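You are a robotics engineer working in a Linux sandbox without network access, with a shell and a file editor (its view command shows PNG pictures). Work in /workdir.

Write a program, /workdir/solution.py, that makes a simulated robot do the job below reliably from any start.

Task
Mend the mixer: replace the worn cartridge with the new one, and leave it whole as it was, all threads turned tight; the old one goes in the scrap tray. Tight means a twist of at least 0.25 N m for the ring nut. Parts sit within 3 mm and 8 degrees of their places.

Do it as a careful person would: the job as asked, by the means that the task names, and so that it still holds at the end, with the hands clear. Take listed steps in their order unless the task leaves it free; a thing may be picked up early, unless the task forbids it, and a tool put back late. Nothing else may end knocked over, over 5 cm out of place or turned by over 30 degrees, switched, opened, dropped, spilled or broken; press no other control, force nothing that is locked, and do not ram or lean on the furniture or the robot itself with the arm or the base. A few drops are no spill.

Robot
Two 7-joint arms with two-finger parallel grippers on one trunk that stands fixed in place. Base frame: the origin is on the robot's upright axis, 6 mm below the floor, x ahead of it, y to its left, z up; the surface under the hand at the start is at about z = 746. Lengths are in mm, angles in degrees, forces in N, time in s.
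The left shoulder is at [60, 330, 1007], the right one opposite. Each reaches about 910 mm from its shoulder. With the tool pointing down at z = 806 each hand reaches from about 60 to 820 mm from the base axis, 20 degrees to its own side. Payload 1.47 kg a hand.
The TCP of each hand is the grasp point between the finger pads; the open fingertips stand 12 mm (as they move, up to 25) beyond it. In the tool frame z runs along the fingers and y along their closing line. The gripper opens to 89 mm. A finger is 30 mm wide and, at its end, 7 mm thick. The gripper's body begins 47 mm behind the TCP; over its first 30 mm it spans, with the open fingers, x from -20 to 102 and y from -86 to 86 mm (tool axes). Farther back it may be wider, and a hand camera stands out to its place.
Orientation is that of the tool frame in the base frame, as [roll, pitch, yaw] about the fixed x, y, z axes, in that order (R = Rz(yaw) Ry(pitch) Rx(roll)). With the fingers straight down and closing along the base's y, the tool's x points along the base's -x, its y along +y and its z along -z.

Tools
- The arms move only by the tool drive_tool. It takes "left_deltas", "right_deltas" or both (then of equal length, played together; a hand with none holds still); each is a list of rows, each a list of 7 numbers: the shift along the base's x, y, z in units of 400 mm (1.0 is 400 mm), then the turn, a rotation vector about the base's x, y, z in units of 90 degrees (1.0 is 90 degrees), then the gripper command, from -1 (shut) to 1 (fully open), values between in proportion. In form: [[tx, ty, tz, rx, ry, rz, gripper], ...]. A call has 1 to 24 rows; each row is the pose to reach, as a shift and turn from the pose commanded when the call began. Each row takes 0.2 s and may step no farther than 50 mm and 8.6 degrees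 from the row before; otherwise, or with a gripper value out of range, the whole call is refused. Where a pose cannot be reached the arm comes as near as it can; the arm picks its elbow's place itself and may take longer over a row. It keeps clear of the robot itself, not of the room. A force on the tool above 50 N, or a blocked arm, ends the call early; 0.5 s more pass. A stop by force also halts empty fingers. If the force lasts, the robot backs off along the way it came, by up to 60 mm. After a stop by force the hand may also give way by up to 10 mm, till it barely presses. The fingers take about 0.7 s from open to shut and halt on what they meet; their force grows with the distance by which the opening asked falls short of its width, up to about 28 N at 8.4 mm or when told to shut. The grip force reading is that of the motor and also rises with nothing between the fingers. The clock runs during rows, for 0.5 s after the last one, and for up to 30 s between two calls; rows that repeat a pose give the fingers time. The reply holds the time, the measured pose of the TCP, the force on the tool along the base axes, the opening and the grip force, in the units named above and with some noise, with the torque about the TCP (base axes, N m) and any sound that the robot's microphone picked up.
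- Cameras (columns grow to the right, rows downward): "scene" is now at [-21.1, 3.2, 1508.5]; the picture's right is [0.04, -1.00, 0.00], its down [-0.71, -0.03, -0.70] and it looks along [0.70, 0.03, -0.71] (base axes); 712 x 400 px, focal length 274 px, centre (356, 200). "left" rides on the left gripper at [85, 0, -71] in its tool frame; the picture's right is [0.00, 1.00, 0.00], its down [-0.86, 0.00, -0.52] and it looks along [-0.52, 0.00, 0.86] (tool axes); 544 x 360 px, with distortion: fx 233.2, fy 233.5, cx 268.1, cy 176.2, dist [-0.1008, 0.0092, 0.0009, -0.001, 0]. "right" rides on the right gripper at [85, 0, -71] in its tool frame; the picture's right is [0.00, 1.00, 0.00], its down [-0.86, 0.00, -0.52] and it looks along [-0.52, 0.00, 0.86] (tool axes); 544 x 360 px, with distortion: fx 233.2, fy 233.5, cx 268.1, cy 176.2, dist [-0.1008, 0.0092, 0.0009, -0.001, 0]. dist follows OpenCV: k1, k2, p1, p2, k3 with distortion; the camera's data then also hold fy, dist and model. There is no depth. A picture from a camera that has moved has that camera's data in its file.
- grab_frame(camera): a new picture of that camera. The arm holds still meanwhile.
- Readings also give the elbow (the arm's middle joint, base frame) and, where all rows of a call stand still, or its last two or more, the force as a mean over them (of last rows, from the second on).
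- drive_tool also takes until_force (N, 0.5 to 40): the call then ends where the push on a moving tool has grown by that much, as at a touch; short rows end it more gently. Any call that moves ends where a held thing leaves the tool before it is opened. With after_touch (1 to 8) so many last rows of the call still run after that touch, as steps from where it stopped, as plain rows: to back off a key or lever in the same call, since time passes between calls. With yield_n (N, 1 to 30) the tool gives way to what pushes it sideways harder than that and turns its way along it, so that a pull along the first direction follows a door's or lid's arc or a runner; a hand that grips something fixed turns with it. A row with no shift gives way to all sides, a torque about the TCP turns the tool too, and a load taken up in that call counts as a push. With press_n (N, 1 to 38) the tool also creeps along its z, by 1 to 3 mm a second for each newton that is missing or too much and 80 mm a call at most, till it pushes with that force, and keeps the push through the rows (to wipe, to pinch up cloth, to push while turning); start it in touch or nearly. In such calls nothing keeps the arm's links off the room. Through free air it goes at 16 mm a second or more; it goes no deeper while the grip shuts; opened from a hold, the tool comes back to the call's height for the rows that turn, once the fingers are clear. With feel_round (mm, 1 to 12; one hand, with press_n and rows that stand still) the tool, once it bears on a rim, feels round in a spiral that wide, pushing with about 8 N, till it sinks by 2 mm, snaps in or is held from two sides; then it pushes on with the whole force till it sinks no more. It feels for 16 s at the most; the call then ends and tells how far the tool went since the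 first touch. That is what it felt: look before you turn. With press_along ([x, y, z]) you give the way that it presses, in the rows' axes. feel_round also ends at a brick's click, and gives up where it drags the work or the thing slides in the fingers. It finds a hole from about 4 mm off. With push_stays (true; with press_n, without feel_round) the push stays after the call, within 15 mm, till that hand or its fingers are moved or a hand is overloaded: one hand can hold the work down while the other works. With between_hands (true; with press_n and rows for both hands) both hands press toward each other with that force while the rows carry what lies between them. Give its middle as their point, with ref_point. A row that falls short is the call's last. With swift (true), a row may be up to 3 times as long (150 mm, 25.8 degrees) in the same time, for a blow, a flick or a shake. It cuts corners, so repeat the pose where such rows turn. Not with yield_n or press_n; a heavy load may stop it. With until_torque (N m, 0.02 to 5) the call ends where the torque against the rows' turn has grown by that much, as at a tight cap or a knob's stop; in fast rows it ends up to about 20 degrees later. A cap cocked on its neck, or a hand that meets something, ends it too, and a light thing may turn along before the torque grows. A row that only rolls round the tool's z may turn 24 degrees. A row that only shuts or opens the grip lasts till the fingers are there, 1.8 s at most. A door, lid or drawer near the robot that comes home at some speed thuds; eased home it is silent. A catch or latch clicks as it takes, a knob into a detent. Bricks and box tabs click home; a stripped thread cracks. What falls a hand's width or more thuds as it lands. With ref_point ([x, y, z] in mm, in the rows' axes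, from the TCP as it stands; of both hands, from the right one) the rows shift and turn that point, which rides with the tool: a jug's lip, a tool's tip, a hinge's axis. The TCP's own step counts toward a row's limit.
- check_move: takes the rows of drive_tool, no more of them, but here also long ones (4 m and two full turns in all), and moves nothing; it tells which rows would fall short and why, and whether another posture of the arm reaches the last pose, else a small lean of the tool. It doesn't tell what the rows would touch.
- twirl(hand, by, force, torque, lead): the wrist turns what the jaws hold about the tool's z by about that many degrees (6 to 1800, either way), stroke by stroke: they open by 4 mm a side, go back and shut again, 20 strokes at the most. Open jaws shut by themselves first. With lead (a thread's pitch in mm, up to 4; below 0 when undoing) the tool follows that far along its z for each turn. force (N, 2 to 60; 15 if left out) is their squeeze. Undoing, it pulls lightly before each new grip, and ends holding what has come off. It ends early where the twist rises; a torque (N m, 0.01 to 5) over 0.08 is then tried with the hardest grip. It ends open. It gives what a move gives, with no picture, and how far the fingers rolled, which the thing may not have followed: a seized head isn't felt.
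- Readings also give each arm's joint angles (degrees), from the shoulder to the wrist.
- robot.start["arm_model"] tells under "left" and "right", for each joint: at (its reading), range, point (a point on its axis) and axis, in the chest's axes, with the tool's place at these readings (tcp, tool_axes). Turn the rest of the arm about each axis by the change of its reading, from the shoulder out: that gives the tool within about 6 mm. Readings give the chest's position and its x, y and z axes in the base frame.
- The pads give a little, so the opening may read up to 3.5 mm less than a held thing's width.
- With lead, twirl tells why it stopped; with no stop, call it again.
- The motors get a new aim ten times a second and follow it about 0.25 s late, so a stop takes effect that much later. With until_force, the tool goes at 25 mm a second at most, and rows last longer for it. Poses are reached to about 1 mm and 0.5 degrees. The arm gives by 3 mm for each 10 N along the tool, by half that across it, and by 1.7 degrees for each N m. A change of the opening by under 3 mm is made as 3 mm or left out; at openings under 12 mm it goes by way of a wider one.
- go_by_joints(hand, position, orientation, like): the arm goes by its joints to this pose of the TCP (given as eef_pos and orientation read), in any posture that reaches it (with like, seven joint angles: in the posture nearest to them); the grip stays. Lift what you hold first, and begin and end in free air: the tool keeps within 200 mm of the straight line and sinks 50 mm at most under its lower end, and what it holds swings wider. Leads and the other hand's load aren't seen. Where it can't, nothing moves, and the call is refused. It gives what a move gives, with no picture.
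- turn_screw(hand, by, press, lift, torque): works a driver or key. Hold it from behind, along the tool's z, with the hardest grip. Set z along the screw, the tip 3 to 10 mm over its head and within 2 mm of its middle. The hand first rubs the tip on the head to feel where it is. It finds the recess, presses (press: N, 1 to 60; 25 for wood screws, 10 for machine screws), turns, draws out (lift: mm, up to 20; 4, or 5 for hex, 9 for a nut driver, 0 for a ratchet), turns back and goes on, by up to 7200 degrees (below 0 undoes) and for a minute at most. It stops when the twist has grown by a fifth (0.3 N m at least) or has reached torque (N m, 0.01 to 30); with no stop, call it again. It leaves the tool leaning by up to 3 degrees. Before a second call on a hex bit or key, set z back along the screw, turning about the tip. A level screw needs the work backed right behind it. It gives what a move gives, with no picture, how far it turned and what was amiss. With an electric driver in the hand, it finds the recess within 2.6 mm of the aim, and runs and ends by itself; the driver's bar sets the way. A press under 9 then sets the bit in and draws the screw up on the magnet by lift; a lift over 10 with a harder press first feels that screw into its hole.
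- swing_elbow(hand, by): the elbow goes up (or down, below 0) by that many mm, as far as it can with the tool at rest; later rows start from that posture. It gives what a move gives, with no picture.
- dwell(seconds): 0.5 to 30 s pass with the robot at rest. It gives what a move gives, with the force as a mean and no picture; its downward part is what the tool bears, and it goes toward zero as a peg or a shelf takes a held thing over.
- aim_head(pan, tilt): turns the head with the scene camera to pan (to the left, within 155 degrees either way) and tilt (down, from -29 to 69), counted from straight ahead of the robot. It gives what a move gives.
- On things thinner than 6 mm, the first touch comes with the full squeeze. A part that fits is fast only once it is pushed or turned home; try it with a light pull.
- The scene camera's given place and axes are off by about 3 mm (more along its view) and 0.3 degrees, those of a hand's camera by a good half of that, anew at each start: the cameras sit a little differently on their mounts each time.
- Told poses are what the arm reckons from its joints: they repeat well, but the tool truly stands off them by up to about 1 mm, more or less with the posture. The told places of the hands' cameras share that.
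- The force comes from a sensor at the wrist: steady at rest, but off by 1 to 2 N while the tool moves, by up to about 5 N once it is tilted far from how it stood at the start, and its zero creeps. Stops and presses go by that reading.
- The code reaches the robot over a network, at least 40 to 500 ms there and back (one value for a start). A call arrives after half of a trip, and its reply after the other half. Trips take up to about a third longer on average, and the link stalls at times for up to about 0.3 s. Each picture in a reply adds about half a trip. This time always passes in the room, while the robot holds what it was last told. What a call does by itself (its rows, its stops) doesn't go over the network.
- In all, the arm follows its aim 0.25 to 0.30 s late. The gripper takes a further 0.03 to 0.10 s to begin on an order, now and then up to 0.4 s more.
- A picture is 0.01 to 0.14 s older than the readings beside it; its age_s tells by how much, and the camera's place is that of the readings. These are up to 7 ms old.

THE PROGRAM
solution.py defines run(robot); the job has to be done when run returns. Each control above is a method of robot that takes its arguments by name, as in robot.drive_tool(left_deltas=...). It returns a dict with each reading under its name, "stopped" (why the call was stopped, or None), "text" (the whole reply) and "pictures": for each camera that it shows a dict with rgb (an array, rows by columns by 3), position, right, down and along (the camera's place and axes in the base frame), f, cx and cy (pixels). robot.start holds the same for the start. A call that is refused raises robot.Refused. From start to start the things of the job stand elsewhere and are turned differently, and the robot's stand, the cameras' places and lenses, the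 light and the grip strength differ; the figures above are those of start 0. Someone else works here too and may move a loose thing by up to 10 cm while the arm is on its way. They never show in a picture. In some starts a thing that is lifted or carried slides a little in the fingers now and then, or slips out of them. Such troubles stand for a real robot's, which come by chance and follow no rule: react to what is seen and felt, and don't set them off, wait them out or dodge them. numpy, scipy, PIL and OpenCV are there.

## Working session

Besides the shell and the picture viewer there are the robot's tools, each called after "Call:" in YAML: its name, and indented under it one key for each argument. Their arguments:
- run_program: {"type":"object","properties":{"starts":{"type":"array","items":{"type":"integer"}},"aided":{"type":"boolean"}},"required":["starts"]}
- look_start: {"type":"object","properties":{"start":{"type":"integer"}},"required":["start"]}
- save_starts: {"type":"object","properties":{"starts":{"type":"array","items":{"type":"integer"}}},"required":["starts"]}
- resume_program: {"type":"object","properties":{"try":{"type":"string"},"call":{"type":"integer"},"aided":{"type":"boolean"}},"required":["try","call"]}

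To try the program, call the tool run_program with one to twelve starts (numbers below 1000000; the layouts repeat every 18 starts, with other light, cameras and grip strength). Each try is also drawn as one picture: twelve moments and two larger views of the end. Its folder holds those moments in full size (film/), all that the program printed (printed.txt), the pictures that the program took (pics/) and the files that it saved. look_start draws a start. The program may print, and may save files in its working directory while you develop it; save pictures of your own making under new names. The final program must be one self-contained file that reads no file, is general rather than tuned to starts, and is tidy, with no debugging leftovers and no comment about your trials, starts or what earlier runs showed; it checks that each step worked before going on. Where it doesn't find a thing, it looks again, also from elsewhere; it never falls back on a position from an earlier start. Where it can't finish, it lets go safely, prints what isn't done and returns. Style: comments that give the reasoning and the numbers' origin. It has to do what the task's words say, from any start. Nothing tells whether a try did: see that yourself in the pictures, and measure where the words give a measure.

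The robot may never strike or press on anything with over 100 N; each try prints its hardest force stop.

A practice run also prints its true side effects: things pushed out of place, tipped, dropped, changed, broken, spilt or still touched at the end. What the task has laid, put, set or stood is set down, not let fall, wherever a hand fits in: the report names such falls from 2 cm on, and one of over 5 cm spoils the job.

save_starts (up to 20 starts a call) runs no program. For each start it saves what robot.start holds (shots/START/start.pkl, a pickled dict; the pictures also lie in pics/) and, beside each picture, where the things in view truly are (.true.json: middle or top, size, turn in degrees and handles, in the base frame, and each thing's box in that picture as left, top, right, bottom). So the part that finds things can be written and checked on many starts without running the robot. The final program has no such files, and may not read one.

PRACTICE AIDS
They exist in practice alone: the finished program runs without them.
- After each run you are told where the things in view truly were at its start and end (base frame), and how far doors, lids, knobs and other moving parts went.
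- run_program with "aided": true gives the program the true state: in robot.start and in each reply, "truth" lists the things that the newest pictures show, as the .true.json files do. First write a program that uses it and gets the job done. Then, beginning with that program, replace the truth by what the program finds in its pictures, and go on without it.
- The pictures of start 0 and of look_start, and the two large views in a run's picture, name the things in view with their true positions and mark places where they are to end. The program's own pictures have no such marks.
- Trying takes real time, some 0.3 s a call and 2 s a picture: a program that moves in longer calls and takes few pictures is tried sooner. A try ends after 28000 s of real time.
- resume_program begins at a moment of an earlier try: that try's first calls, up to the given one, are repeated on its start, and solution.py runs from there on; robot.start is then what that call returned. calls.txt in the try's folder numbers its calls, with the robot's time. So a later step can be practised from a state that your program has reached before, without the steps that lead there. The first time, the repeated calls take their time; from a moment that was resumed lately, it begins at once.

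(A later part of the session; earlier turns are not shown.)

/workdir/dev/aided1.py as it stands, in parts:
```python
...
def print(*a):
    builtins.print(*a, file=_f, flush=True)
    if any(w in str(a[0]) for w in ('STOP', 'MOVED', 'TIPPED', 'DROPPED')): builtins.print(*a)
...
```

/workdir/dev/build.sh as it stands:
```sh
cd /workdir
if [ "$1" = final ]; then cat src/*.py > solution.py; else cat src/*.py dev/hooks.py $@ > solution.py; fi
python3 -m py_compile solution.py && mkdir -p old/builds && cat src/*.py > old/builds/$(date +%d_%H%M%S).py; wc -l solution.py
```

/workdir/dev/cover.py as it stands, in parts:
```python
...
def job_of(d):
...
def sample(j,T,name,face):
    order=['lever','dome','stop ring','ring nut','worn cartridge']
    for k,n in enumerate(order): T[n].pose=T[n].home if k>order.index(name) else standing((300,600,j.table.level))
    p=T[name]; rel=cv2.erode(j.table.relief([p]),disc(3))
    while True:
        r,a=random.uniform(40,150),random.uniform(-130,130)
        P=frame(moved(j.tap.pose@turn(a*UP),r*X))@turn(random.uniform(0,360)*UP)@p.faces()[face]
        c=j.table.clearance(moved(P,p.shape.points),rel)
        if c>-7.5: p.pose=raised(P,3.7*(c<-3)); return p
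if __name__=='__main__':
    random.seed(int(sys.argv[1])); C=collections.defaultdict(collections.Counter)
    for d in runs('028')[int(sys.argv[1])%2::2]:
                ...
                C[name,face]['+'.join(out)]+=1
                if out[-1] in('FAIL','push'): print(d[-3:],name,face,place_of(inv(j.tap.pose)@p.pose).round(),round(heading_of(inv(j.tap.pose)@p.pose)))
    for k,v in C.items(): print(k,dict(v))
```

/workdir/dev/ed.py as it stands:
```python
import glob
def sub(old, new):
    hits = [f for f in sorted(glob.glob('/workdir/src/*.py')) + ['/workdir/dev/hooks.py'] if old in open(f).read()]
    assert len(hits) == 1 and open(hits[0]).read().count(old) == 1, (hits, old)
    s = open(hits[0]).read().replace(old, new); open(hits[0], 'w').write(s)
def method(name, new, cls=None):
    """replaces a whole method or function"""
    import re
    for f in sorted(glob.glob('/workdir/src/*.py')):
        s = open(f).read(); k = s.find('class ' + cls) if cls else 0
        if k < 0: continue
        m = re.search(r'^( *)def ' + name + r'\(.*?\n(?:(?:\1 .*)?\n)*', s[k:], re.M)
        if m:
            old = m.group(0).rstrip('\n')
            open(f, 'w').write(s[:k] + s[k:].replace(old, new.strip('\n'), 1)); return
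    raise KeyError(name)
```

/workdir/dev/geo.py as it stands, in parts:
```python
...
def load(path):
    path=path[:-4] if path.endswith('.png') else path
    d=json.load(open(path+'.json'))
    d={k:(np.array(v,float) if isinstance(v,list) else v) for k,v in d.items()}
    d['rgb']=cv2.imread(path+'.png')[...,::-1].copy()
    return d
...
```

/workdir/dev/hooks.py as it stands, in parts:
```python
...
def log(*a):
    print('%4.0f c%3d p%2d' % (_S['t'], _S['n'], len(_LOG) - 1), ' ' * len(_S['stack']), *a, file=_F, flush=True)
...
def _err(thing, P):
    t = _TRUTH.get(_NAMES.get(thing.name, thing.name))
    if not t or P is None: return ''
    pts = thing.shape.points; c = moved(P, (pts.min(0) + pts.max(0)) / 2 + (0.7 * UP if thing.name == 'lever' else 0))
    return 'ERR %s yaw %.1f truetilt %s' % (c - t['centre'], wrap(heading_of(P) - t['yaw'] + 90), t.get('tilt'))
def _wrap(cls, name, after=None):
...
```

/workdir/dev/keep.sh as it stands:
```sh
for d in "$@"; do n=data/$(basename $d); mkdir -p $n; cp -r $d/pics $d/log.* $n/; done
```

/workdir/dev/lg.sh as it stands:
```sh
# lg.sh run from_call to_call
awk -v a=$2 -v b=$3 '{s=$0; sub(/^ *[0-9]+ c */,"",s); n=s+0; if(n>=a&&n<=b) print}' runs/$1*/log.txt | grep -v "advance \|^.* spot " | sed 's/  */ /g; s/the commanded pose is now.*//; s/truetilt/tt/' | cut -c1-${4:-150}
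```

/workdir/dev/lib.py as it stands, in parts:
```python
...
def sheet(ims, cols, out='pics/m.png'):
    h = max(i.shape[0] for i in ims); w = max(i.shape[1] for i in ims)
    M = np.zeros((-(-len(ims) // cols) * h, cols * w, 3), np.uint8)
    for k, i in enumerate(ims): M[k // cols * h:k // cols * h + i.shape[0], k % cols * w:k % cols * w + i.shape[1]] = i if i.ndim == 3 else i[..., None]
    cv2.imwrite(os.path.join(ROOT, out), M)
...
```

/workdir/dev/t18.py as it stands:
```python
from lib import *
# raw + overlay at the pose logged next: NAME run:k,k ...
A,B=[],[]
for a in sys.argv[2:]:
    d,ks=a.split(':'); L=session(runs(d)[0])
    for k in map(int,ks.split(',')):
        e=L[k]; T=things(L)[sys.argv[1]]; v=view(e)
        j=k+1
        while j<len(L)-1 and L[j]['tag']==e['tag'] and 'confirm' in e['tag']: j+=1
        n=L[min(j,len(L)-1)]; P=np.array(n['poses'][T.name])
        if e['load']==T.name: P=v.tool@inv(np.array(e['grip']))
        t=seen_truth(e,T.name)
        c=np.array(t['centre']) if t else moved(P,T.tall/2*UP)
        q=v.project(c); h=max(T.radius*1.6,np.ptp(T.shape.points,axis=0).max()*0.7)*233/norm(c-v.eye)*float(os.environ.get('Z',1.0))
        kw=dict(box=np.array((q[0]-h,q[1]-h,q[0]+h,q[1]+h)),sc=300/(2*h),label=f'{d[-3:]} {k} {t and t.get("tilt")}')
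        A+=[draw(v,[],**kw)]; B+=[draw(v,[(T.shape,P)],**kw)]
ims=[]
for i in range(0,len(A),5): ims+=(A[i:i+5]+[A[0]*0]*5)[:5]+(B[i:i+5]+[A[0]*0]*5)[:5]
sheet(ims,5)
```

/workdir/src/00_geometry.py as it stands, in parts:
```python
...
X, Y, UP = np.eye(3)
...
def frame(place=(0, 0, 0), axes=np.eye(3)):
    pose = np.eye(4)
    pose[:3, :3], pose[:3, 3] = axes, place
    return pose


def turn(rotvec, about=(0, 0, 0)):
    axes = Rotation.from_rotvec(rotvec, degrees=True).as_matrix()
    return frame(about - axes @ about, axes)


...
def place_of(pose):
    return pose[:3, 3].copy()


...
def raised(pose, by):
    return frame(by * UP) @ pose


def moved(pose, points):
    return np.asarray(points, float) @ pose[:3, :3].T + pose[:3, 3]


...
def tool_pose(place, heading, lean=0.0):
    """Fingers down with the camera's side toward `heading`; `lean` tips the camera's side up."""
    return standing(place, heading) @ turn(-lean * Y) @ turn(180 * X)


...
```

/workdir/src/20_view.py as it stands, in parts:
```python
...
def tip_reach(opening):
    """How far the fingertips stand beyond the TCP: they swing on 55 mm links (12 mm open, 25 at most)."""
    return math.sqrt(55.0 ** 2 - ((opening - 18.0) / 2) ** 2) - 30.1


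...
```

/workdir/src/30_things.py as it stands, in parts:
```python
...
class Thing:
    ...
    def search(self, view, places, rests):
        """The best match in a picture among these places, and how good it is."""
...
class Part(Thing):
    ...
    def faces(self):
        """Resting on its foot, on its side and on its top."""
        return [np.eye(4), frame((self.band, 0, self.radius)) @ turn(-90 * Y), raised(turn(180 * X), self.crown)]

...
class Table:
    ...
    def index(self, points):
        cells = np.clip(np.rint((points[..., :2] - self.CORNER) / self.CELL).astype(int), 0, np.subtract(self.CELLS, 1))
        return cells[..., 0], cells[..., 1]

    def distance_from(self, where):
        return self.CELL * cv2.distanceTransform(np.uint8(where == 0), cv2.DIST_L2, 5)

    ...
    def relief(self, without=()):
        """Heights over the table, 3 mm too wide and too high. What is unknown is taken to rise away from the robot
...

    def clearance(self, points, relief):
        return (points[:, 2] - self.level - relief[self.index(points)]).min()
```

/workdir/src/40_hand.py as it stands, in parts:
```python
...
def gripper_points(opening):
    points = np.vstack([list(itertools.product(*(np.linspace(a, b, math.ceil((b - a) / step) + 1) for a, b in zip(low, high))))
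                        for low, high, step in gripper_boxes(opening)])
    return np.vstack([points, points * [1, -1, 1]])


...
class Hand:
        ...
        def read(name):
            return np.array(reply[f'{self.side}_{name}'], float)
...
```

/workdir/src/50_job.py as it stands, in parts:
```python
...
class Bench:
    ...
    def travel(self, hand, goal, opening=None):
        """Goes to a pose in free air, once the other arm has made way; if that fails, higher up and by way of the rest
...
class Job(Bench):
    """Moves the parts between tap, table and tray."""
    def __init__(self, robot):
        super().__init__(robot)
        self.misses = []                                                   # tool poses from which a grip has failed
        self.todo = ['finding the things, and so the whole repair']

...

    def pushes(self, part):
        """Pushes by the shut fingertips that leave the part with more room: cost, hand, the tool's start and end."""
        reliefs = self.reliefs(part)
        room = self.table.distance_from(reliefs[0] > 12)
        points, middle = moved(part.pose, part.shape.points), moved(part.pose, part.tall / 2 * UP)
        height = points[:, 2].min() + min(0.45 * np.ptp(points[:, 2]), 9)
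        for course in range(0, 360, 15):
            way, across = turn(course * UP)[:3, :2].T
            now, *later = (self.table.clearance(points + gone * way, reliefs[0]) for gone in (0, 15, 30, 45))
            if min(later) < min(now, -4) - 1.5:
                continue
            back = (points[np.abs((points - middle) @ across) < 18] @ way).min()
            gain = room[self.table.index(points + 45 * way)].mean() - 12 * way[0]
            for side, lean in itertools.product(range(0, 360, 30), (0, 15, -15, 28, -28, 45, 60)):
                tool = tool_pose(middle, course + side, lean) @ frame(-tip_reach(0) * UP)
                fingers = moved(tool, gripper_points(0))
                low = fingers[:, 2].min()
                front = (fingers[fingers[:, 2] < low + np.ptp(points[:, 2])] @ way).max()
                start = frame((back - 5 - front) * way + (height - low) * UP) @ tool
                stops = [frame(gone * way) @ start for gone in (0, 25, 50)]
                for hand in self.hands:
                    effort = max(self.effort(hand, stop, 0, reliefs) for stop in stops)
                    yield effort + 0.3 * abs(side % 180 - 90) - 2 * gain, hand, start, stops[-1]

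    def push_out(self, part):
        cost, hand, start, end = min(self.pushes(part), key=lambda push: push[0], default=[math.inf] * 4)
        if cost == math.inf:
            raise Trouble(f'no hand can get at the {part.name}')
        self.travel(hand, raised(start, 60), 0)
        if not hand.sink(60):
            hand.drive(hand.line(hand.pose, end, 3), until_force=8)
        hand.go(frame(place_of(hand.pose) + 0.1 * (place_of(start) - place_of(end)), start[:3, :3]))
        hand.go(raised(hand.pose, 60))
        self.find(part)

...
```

```bash
cd /workdir && cat > /tmp/e8.py <<'E'
import sys; sys.path.insert(0,'/workdir/dev')
from ed import *
method('pushes','''
    def pushes(self, part):
        """Pushes by the shut fingertips that leave the part with more room: cost, hand, the tool's start and end."""
        reliefs = self.reliefs(part)
        room = self.table.distance_from(reliefs[0] > 12)
        points, middle = moved(part.pose, part.shape.points), moved(part.pose, 0.4 * part.tall * UP)
        height = points[:, 2].min() + min(0.45 * np.ptp(points[:, 2]), 9)
        for course, aside in itertools.product(range(0, 360, 15), (0, -10, 10)):
            way, across = turn(course * UP)[:3, :2].T
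            now, *later = (self.table.clearance(points + gone * way, reliefs[0], 15) for gone in (0, 15, 30, 45))
            if min(later) < min(now, -4) - 1.5:
                continue
            back = (points[np.abs((points - middle) @ across - aside) < 18] @ way).min()
            gain = room[self.table.index(points + 45 * way)].mean() - 12 * way[0]
            for side, lean in itertools.product(range(0, 360, 30), (0, 12, -12, 28, -28, 45, 60)):
                tool = tool_pose(middle + aside * across, course + side, lean) @ frame(-tip_reach(0) * UP)
                fingers = moved(tool, gripper_points(0))
                low = fingers[:, 2].min()
                front = (fingers[fingers[:, 2] < low + np.ptp(points[:, 2])] @ way).max()
                start = frame((back - 5 - front) * way + (height - low) * UP) @ tool
                stops = [frame(gone * way) @ start for gone in (0, 25, 50)]
                for hand in self.hands:
                    effort = max(self.effort(hand, stop, 0, reliefs) for stop in stops)
                    yield effort + 0.3 * abs(side % 180 - 90) + 2 * abs(aside) - 2 * gain, hand, start, stops[-1]
''')
method('clearance','''
    def clearance(self, points, relief, percent=0):
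        """How far the points stand over the relief, but for the lowest so many percent."""
        gaps = points[:, 2] - self.level - relief[self.index(points)]
        return np.percentile(gaps, percent) if percent else gaps.min()
''')
E
python3 /tmp/e8.py; sed -i "s/^        for name,face in ((.*/        for name,face in (('lever',0),('lever',1),('dome',0),('dome',1),('stop ring',0),('ring nut',2),('worn cartridge',1)):/; s/random.uniform(40,150)/random.uniform(40,100)/; s/^    for k,v in C.items(): print(k,dict(v))/    for k,v in C.items(): print(k,dict(v))\n    pickle.dump(F,open(f'\/tmp\/fail{sys.argv[1]}.pkl','wb'))/; s/if out\[-1\] in('FAIL','push'): print/if out[-1] in('FAIL','push'): F.append((d,name,{n:t.pose for n,t in T.items()})); print/; s/random.seed(int(sys.argv\[1\]));/random.seed(int(sys.argv[1])); F=[];/" dev/cover.py;  (time python3 dev/cover.py 1) > /tmp/c1.txt 2>&1 & (cd /workdir; time python3 dev/cover.py 2) > /tmp/c2.txt 2>&1; wait; cat /tmp/c1.txt /tmp/c2.txt | grep -v "^$\|user\|sys"
```

```text
148 lever 1 [135. -34.  20.] 172
148 lever 1 [-51.  32.  24.] -19
148 lever 1 [-36.  49.  24.] -143
148 worn cartridge 1 [-63. -18.  20.] 139
151 worn cartridge 1 [ 80. -31.  17.] 13
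153 lever 1 [100.  57.  25.] 143
153 lever 1 [-44.  36.  21.] -26
153 worn cartridge 1 [-52.  54.  21.] 168
153 worn cartridge 1 [-58. -12.  21.] -109
155 lever 1 [26. 58. 21.] -101
155 lever 1 [-44.  16.  25.] -156
155 dome 1 [44. 40. 26.] -179
('lever', 0) {'up': 16}
('lever', 1) {'push+push+pass': 4, 'push+push+push+push': 3, 'push+push+FAIL': 1, 'pass': 5, 'push+FAIL': 2, 'FAIL': 1}
('dome', 0) {'up': 16}
('dome', 1) {'push+push+push+pass': 2, 'push+pass': 1, 'pass': 5, 'push+push+up': 1, 'up': 4, 'aslies': 1, 'push+up': 1, 'push+push+push+push': 1}
('stop ring', 0) {'up': 16}
('ring nut', 2) {'pass': 16}
('worn cartridge', 1) {'push+aslies': 1, 'up': 5, 'push+push+push+push': 3, 'pass': 6, 'FAIL': 1}
real	4m35.599s
147 lever 1 [-35. -17.  24.] 88
150 lever 1 [29. 44. 24.] 117
150 lever 1 [-59.  14.  20.] 177
150 lever 1 [59. 25. 20.] 128
150 dome 1 [30. 60. 29.] -37
150 worn cartridge 1 [73. 32. 20.] -34
152 lever 1 [-68.  24.  23.] -81
152 worn cartridge 1 [-17. 131.  16.] 91
154 lever 1 [-24. -46.  25.] -169
154 dome 1 [-22.  59.  30.] 14
154 worn cartridge 1 [-20.  86.  17.] 52
('lever', 0) {'up': 13, 'push+up': 2, 'push+push+up': 1}
('lever', 1) {'push+push+pass': 2, 'aslies': 4, 'push+pass': 2, 'push+push+push+push': 3, 'push+push+FAIL': 1, 'push+FAIL': 1, 'pass': 1, 'FAIL': 1, 'push+aslies': 1}
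('dome', 0) {'up': 16}
('dome', 1) {'push+push+pass': 1, 'push+up': 1, 'up': 6, 'pass': 4, 'aslies': 2, 'push+push+push+push': 1, 'FAIL': 1}
('stop ring', 0) {'up': 15, 'push+up': 1}
('ring nut', 2) {'pass': 16}
('worn cartridge', 1) {'up': 4, 'push+push+pass': 1, 'pass': 6, 'push+push+push+push': 1, 'aslies': 1, 'push+pass': 1, 'FAIL': 1, 'push+FAIL': 1}
real	4m29.121s
```

```bash
cd /workdir && cat > dev/t23.py <<'E'
from cover import *
F=[f for k in '12' for f in pickle.load(open(f'/tmp/fail{k}.pkl','rb')) if f[1]!='lever']; ims=[]; J={}
for d,name,poses in F:
    if d not in J: J[d]=job_of(d)
    j,T=J[d]
    for n,P in poses.items(): T[n].pose=P
    p=T[name]; rel=j.reliefs(p)[0]
    im=cv2.applyColorMap(np.uint8(np.clip(rel*2,0,255)),cv2.COLORMAP_JET)
    im[j.table.index(moved(p.pose,p.shape.points))]=255
    c,h,a,b=min(j.pushes(p),key=lambda x:x[0],default=[math.inf]*4)
    if c<math.inf: cv2.arrowedLine(im,*[tuple(int(v) for v in j.table.index(moved(P,25*UP)))[::-1] for P in (a,b)],(255,0,255),1,tipLength=.3)
    r,cc=j.table.index(place_of(j.tap.pose)); im=cv2.resize(im[r-65:r+60,cc-62:cc+63][::-1,::-1],None,fx=3,fy=3,interpolation=0); cv2.putText(im,f'{d[-3:]} {name} {c:.0f}',(3,12),0,.45,(255,255,255)); ims.append(im)
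sheet(ims,4)
E
python3 dev/t23.py
```

```text
(no output)
```

View /workdir/pics/m.png

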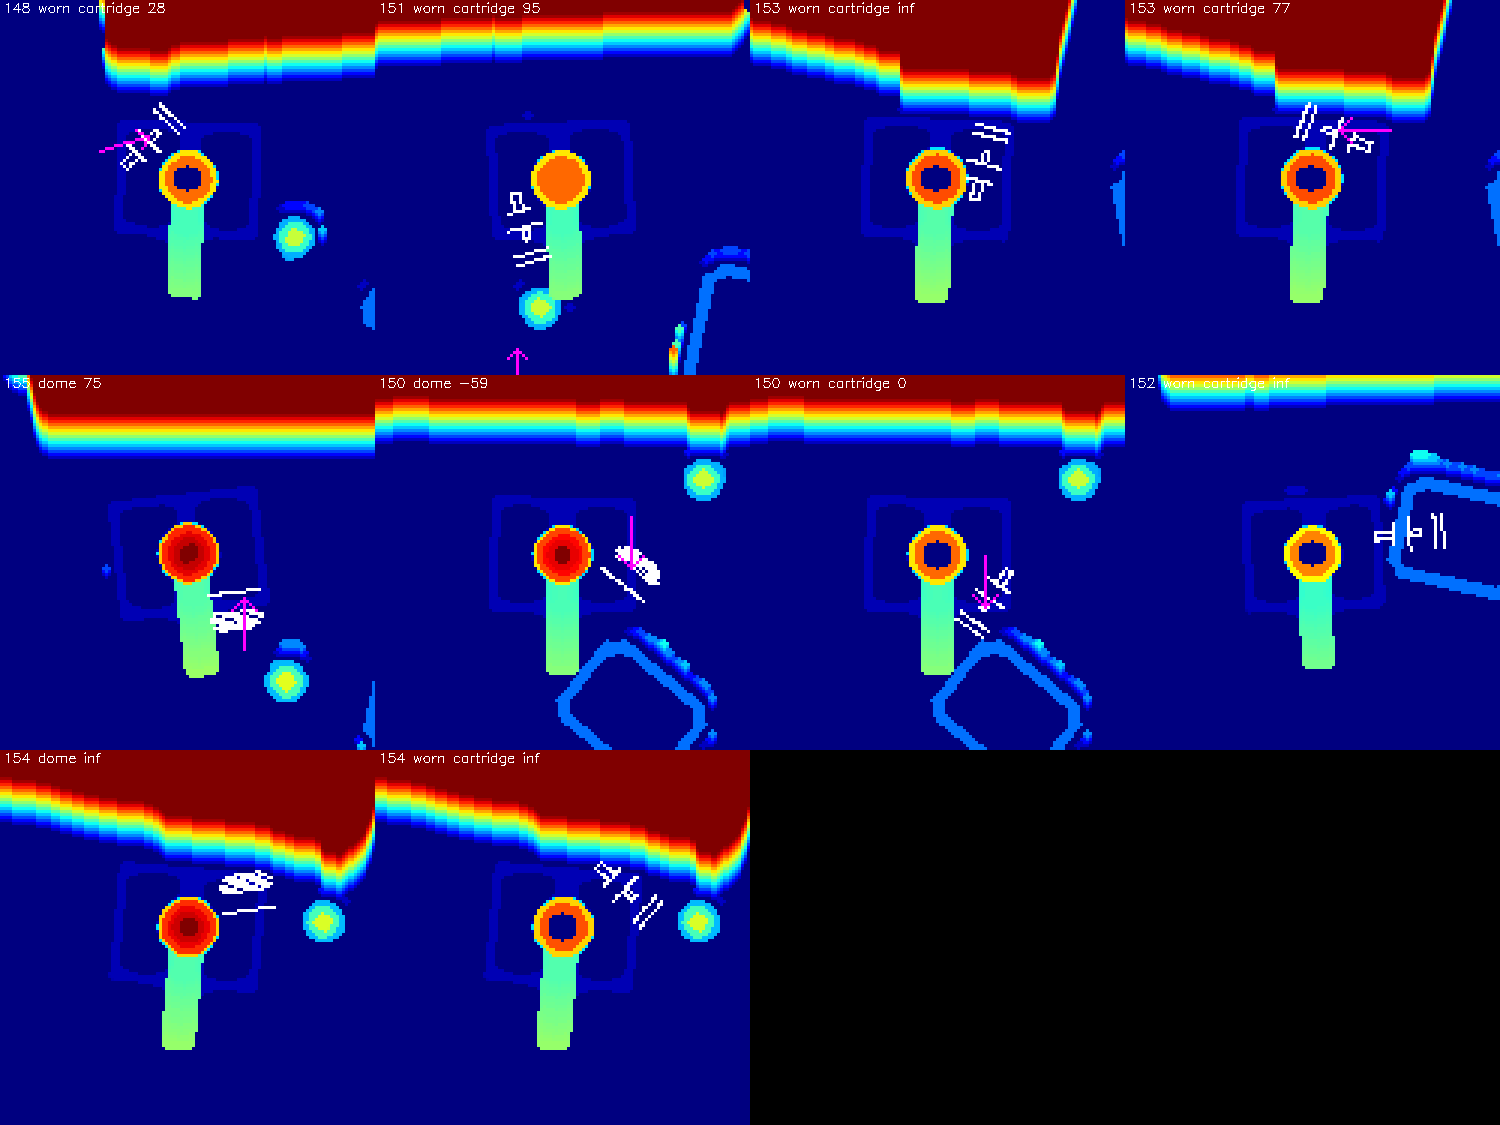

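```bash
cd /workdir && cat > /tmp/e9.py <<'E'
import sys; sys.path.insert(0,'/workdir/dev')
from ed import *
method('clearance','''
    def clearance(self, points, relief):
        return (points[:, 2] - self.level - relief[self.index(points)]).min()
''')
sub("reliefs[0], 15)","reliefs[0])")
sub('''        self.travel(hand, raised(start, 60), 0)
''','''        self.misses.append(start)
        self.travel(hand, raised(start, 60), 0)
''')
sub("# tool poses from which a grip has failed","# tool poses that were tried already")
E
python3 /tmp/e9.py; cat > dev/brief.py <<'E'
"""brief.py run-prefix... : the unusual lines of the logs"""
import sys, glob, re, os
MAX = int(os.environ.get('N', 25))
for pre in sys.argv[1:]:
  for d in sorted(glob.glob(f'/workdir/runs/{pre}*')):
    if not os.path.exists(d + '/log.txt'): continue
    if not os.path.exists('/workdir/data/' + os.path.basename(d)): os.system(f'cd /workdir; sh dev/keep.sh {d}')
    L = open(d + '/log.txt').read().split('\n')
    print('==', os.path.basename(d), L[-2] if len(L) > 1 else '')
    out = []
    for l in L:
        m = re.search(r' m(\d\.\d\d)', l)
        e = re.search(r'ERR \[([^\]]*)\] yaw (\S+) truetilt (\d+)', l)
        big = e and 'tray' not in l and (max(abs(float(x)) for x in e.group(1).split()) > 4.5 or ('lever' in l or 'regard new' in l) and int(e.group(3)) < 20 and abs(float(e.group(2))) > 5)
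        if re.search(r'DROPPED|hand_over|push_out|Traceback|Error|ELBOW|blocked|crack|short|its limit|strain .* False n\d+ gone [^23]', l) or big or (m and 0 < float(m.group(1)) < 0.45) or \
           (' False' in l and not re.search(r'sink False $|advance|pick_up|strain', l)) or (' find ' in l) or (' rise ' in l and (abs(float(l.split()[-5])) > 1.3 or float(l.split()[-1]) > 0.8 * float(l.split()[-3]))):
            l = re.sub(r' +', ' ', l)
            l = re.sub(r'^ ?\d+ |\(\d+s cpu\)|None | cartridge|stopped in row \d+ \(\w+ hand\):|\(the readings.*|the commanded pose.*', '', l).replace('truetilt', 'tt')
            l = re.sub(r'(?<![m\d.])(-?\d+)\.\d?(?!\d)', lambda x: str(round(float(x.group(0)))), l)
            if 'check' in l and 'False' in l: l = l.split(' m0')[0] + ' ' + ''.join(re.findall(r'ERR \[[^\]]*\]', l))
            out.append(l[:130])
    print('\n'.join(out if len(out) <= MAX else out[:MAX - 4] + [f'... {len(out) - MAX} more'] + out[-4:]))
E
cat > dev/cfg.py <<'E'
DROPS={'new cartridge':list('nvn'),'stop ring':list('nvh')}
_targets=Job.targets
def _t(self,part,goal):
    if goal!='tray': return _targets(self,part,goal)
    return [(0, raised(self.tray.pose, 3.5) @ turn(h * UP) @ part.faces()[1]) for h in range(0, 360, 15)]
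Job.targets=_t
E
sh dev/build.sh dev/drops.py dev/cfg.py
```

```text
1541 solution.py
```

Call:
run_program:
  starts: [182,183]
  aided: true

```text
start 182: the program ran to its end; ended at 1359 s after 536 calls; force stops 0; side effects: none; picture: runs/033_start182/film.png
truly, at the start (base frame, mm): new cartridge middle [693.0, 118.0, 770.0], turned -87.0 degrees; dome cover middle [690.0, 208.0, 830.0], turned -92.0 degrees; tap lever middle [661.0, 209.0, 862.0], turned -92.0 degrees; scrap top [568.0, 48.0, 740.0], turned -85.0 degrees; scrap tray middle [568.0, 48.0, 749.0], turned -85.0 degrees
truly, at the end (base frame, mm): new cartridge middle [688.0, 208.0, 828.0], turned -94.0 degrees; hot stop ring middle [689.0, 209.0, 837.0], turned -79.0 degrees; ring nut middle [690.0, 208.0, 826.0], turned 109.0 degrees; dome cover middle [531.0, 300.0, 753.0], turned -93.0 degrees; tap lever middle [648.0, 357.0, 750.0], turned -91.0 degrees; worn cartridge middle [572.0, 52.0, 757.0], turned 95.0 degrees; scrap top [568.0, 48.0, 740.0], turned -85.0 degrees
Stopped: all drops made good. Not done: dome to the tap; lever to the tap.

start 183: the program ran to its end; ended at 693 s after 418 calls; force stops 0; side effects: none; picture: runs/033_start183/film.png
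truly, at the start (base frame, mm): new cartridge middle [642.0, -207.0, 768.0], turned -112.0 degrees; dome cover middle [710.0, 128.0, 831.0], turned -88.0 degrees; tap lever middle [680.0, 127.0, 864.0], turned -88.0 degrees; scrap top [806.0, -190.0, 736.0], turned -76.0 degrees
truly, at the end (base frame, mm): new cartridge middle [642.0, -207.0, 768.0], turned -112.0 degrees; hot stop ring middle [546.0, 204.0, 736.0], turned -88.0 degrees; ring nut middle [500.0, 107.0, 739.0], turned 93.0 degrees; dome cover middle [574.0, 24.0, 749.0], turned -88.0 degrees; tap lever middle [646.0, 280.0, 746.0], turned -88.0 degrees; worn cartridge middle [470.0, 5.0, 768.0], turned -88.0 degrees; scrap top [806.0, -190.0, 736.0], turned -76.0 degrees
Stopped: the worn cartridge does not get to the tray. Not done: worn cartridge to the tray; new cartridge to the tap; ring nut to the tap; stop ring to the tap; dome to the tap; lever to the tap.
```

```bash
cd /workdir && N=35 python3 dev/brief.py 033
```

```text
== 033_start182 1359 c536 p107  END cpu 185
c173 p24 DROPPED n new [690 117 858 ] h-177 t5
c184 p28 find new m0.87 [691 120 738] h168 t0 ERR [1 0 1] yaw 0 tt 0 
c202 p30 DROPPED v new [519 60 831] h-149 t84
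c212 p34 find new m0.82 [508 113 753] h-173 t90 ERR [1 0 1] yaw -90 tt 90 
c234 p40 find new m0.76 [508 113 754] h-173 t90 ERR [1 0 2 ] yaw -90 tt 90 
c252 p46 find new m0.81 [508 113 753] h-173 t90 ERR [1 0 1] yaw -90 tt 90 
c268 p49 regard new m0.49 d[2 0 1] rot[6 4 7] ERR [ 0 3 -1] yaw -16 tt 4 
c268 p49 set_down new False 
c276 p51 check new False ERR [19 5 21]
c286 p55 find new m0.74 [431 118 754] h-96 t90 ERR [ 1 0 2] yaw -91 tt 90 
c322 p61 DROPPED n new [552 166 858 ] h-165 t7
c333 p65 find new m0.84 [482 247 752] h84 t90 ERR [0 0 1] yaw -90 tt 90 
c388 p73 rise 0.25 score 71 next 57
c414 p78 check stop ring False ERR [ 6 -32 2]
c424 p82 find stop ring m0.96 [497 231 736] h178 t0 ERR [0 1 1] yaw -7 tt 0 
c435 p84 DROPPED n stop ring [556 224 890] h178 t2
c445 p88 find stop ring m0.95 [515 219 738] h178 t0 ERR [0 0 2] yaw -8 tt 0 
c460 p90 DROPPED v stop ring [516 199 820] h106 t50
c470 p94 find stop ring m0.93 [506 170 736] h106 t0 ERR [0 1 1] yaw -6 tt 0 
c473 p95 check stop ring False ERR [-51 -7 1]
c483 p99 find stop ring m0.96 [557 178 738] h106 t0 ERR [0 1 2] yaw -6 tt 0 
c499 p101 DROPPED h stop ring [689 209 888] h178 t0
c509 p105 find stop ring m0.76 [690 209 834] h178 t0 ERR [0 1 1] yaw -13 tt 0 
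== 033_start183  693 c418 p85  END cpu 145
```

```bash
cd /workdir && sh dev/lg.sh 033_start182 212 278 | grep -v "sightings\|confirm"; sh dev/lg.sh 033_start182 286 312 | grep -v "sightings\|confirm"; python3 dev/t18.py "new cartridge" 033_start182:36,48,49,50,51
```

```text
 582 c212 p34 find new cartridge None m0.82 [508. 112.6 752.7] h-173.0 t90.0 ERR [0.6 0.1 1.2] yaw -90.0 tt 90 (9s cpu)
 582 c212 p34 plan new cartridge None 
 582 c212 p34 plan new cartridge left cost 150 side 70 lean -40 -> [436. 126. 737.5] h-152.4 t0.0 
 595 c216 p35 check new cartridge True m0.72 [507.8 113.2 752.7] h-172.9 t90.0 ERR [0.3 0.7 1.2] yaw -89.9 tt 90 
 601 c218 p35 sink False 
 601 c219 p36 check new cartridge True m0.82 [507.7 113.2 752.7] h-172.7 t90.0 ERR [0.2 0.6 1.2] yaw -89.7 tt 90 
 637 c234 p40 find new cartridge None m0.76 [507.8 112.8 753.5] h-173.3 t90.0 ERR [0.6 0.3 2. ] yaw -90.3 tt 90 (10s cpu)
 637 c234 p40 pick_up new cartridge False (10s cpu)
 637 c234 p40 rearrange new cartridge None (10s cpu)
 637 c234 p40 plan new cartridge None 
 637 c234 p40 plan new cartridge left cost 180 side 70 lean -40 -> [436. 126. 737.5] h-152.4 t0.0 
 650 c238 p41 check new cartridge True m0.71 [507.7 113.4 753.5] h-172.9 t90.0 ERR [0.2 0.8 2. ] yaw -89.9 tt 90 
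 655 c240 p41 sink False 
 655 c241 p42 check new cartridge True m0.80 [507.5 113.6 753.5] h-172.8 t90.0 ERR [-0. 1.1 2. ] yaw -89.8 tt 90 
 687 c252 p46 find new cartridge None m0.81 [507.9 112.7 752.7] h-173.1 t90.0 ERR [0.6 0.2 1.2] yaw -90.1 tt 90 (9s cpu)
 687 c252 p46 pick_up new cartridge False (10s cpu)
 687 c252 p46 rearrange new cartridge None (10s cpu)
 687 c252 p46 plan new cartridge None 
 687 c252 p46 plan new cartridge left cost 210 side 70 lean -40 -> [436. 126. 737.5] h-152.4 t0.0 
 699 c256 p47 check new cartridge True m0.71 [507.7 113.2 752.7] h-172.8 t90.0 ERR [0.3 0.7 1.2] yaw -89.8 tt 90 
 705 c258 p47 sink False 
 705 c259 p48 check new cartridge True m0.80 [507.8 113.5 752.7] h-172.7 t90.0 ERR [0.3 1. 1.1] yaw -89.7 tt 90 
 713 c265 p48 grasp new cartridge True dw 0.1 F 28.2 
 713 c265 p48 pick_up new cartridge True 
 720 c268 p49 regard new cartridge m0.49 d[1.7 0.5 1.3] rot[6.4 4.1 7.1] ERR [ 0.4 3.4 -1.4] yaw -15.5 tt 4 
 720 c268 p49 set_down new cartridge False 
 720 c268 p49 rearrange new cartridge None 
 720 c268 p49 plan new cartridge None 
 720 c268 p49 plan new cartridge None 
 720 c268 p49 plan new cartridge left cost 63 side 50 lean -40 -> [436. 126. 737.5] h-152.4 t0.0 
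 720 c268 p49 plan new cartridge left cost 64 side 50 lean -40 -> [436. 126. 737.5] h-152.4 t0.0 
 720 c268 p49 plan new cartridge left cost 66 side 50 lean -40 -> [436. 126. 737.5] h-152.4 t0.0 
 720 c268 p49 plan new cartridge left cost 64 side -130 lean 0 -> [436. 126. 737.5] h177.6 t0.0 
 720 c268 p49 plan new cartridge left cost 63 side -130 lean 0 -> [436. 126. 737.5] h177.6 t0.0 
 720 c268 p49 plan new cartridge left cost 64 side -130 lean 10 -> [436. 126. 737.5] h177.6 t0.0 
 720 c268 p49 plan new cartridge left cost 64 side -130 lean 20 -> [436. 126. 737.5] h177.6 t0.0 
 720 c268 p49 plan new cartridge left cost 62 side -130 lean 15 -> [436. 126. 737.5] h177.6 t0.0 
 720 c268 p49 plan new cartridge left cost 60 side -130 lean 0 -> [436. 126. 737.5] h177.6 t0.0 
 720 c268 p49 plan new cartridge left cost 60 side -130 lean 0 -> [436. 126. 737.5] h177.6 t0.0 
 720 c268 p49 plan new cartridge left cost 61 side 100 lean -40 -> [436. 126. 737.5] h177.6 t0.0 
 720 c268 p49 plan new cartridge left cost 59 side 100 lean -40 -> [436. 126. 737.5] h177.6 t0.0 
 720 c268 p49 plan new cartridge left cost 16 side 80 lean -44 -> [439. 126. 748.6] h-82.6 t44.1 
 731 c271 p50 regard new cartridge m0.58 d[-0.1 0.1 0. ] rot[1.1 0. 1.2] ERR [-0.6 0.4 -1.9] yaw -26.7 tt 41 
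 738 c273 p50 sink True gap 7.6 
 741 c276 p51 check new cartridge False m0.76 [439.4 126.5 748.6] h-82.6 t44.1 ERR [19. 5.4 21.1] yaw -77.6 tt 90 
 770 c286 p55 find new cartridge None m0.74 [431.4 117.6 753.5] h-96.2 t90.0 ERR [ 0.6 -0. 1.8] yaw -91.2 tt 90 (10s cpu)
 770 c286 p55 set_down new cartridge True (11s cpu)
 770 c286 p55 rearrange new cartridge None (13s cpu)
 770 c286 p55 plan new cartridge None 
 770 c286 p55 plan new cartridge right cost 164 side -100 lean 62 -> [436. 126. 737.5] h-152.4 t0.0 
 787 c290 p56 check new cartridge True m0.82 [428.2 118. 753.5] h-96.2 t90.0 ERR [-2.7 0.4 1.8] yaw -91.2 tt 90 
 792 c292 p56 sink False 
 792 c293 p57 check new cartridge True m0.72 [426.6 117.9 753.5] h-96.4 t90.0 ERR [-4.2 0.4 1.8] yaw -91.4 tt 90 
 797 c296 p57 grasp new cartridge True dw 12.3 F 27.9 
 797 c296 p57 pick_up new cartridge True 
 805 c299 p58 regard new cartridge m0.73 d[ 0.1 1. -0. ] rot[-3.3 -0. 1.7] ERR [-0. -1.1 1.8] yaw -2.2 tt 1 
 811 c301 p58 sink True gap 0.3 
 813 c304 p59 check new cartridge True m0.78 [436.3 127.3 737.5] h-152.5 t0.0 ERR [ 0.2 -0.3 1.4] yaw -1.5 tt 0 
 813 c304 p59 set_down new cartridge True 
 813 c304 p59 rearrange new cartridge None 
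 813 c304 p59 plan new cartridge left cost 24 side 10 lean 0 -> [689.9 209.1 795.1] h177.6 t0.0 
 830 c310 p60 check new cartridge True m0.87 [435.9 127.3 737.5] h-150.9 t0.0 ERR [-0.3 -0.3 1.4] yaw 0.1 tt 0 
 835 c312 p60 sink False 
```

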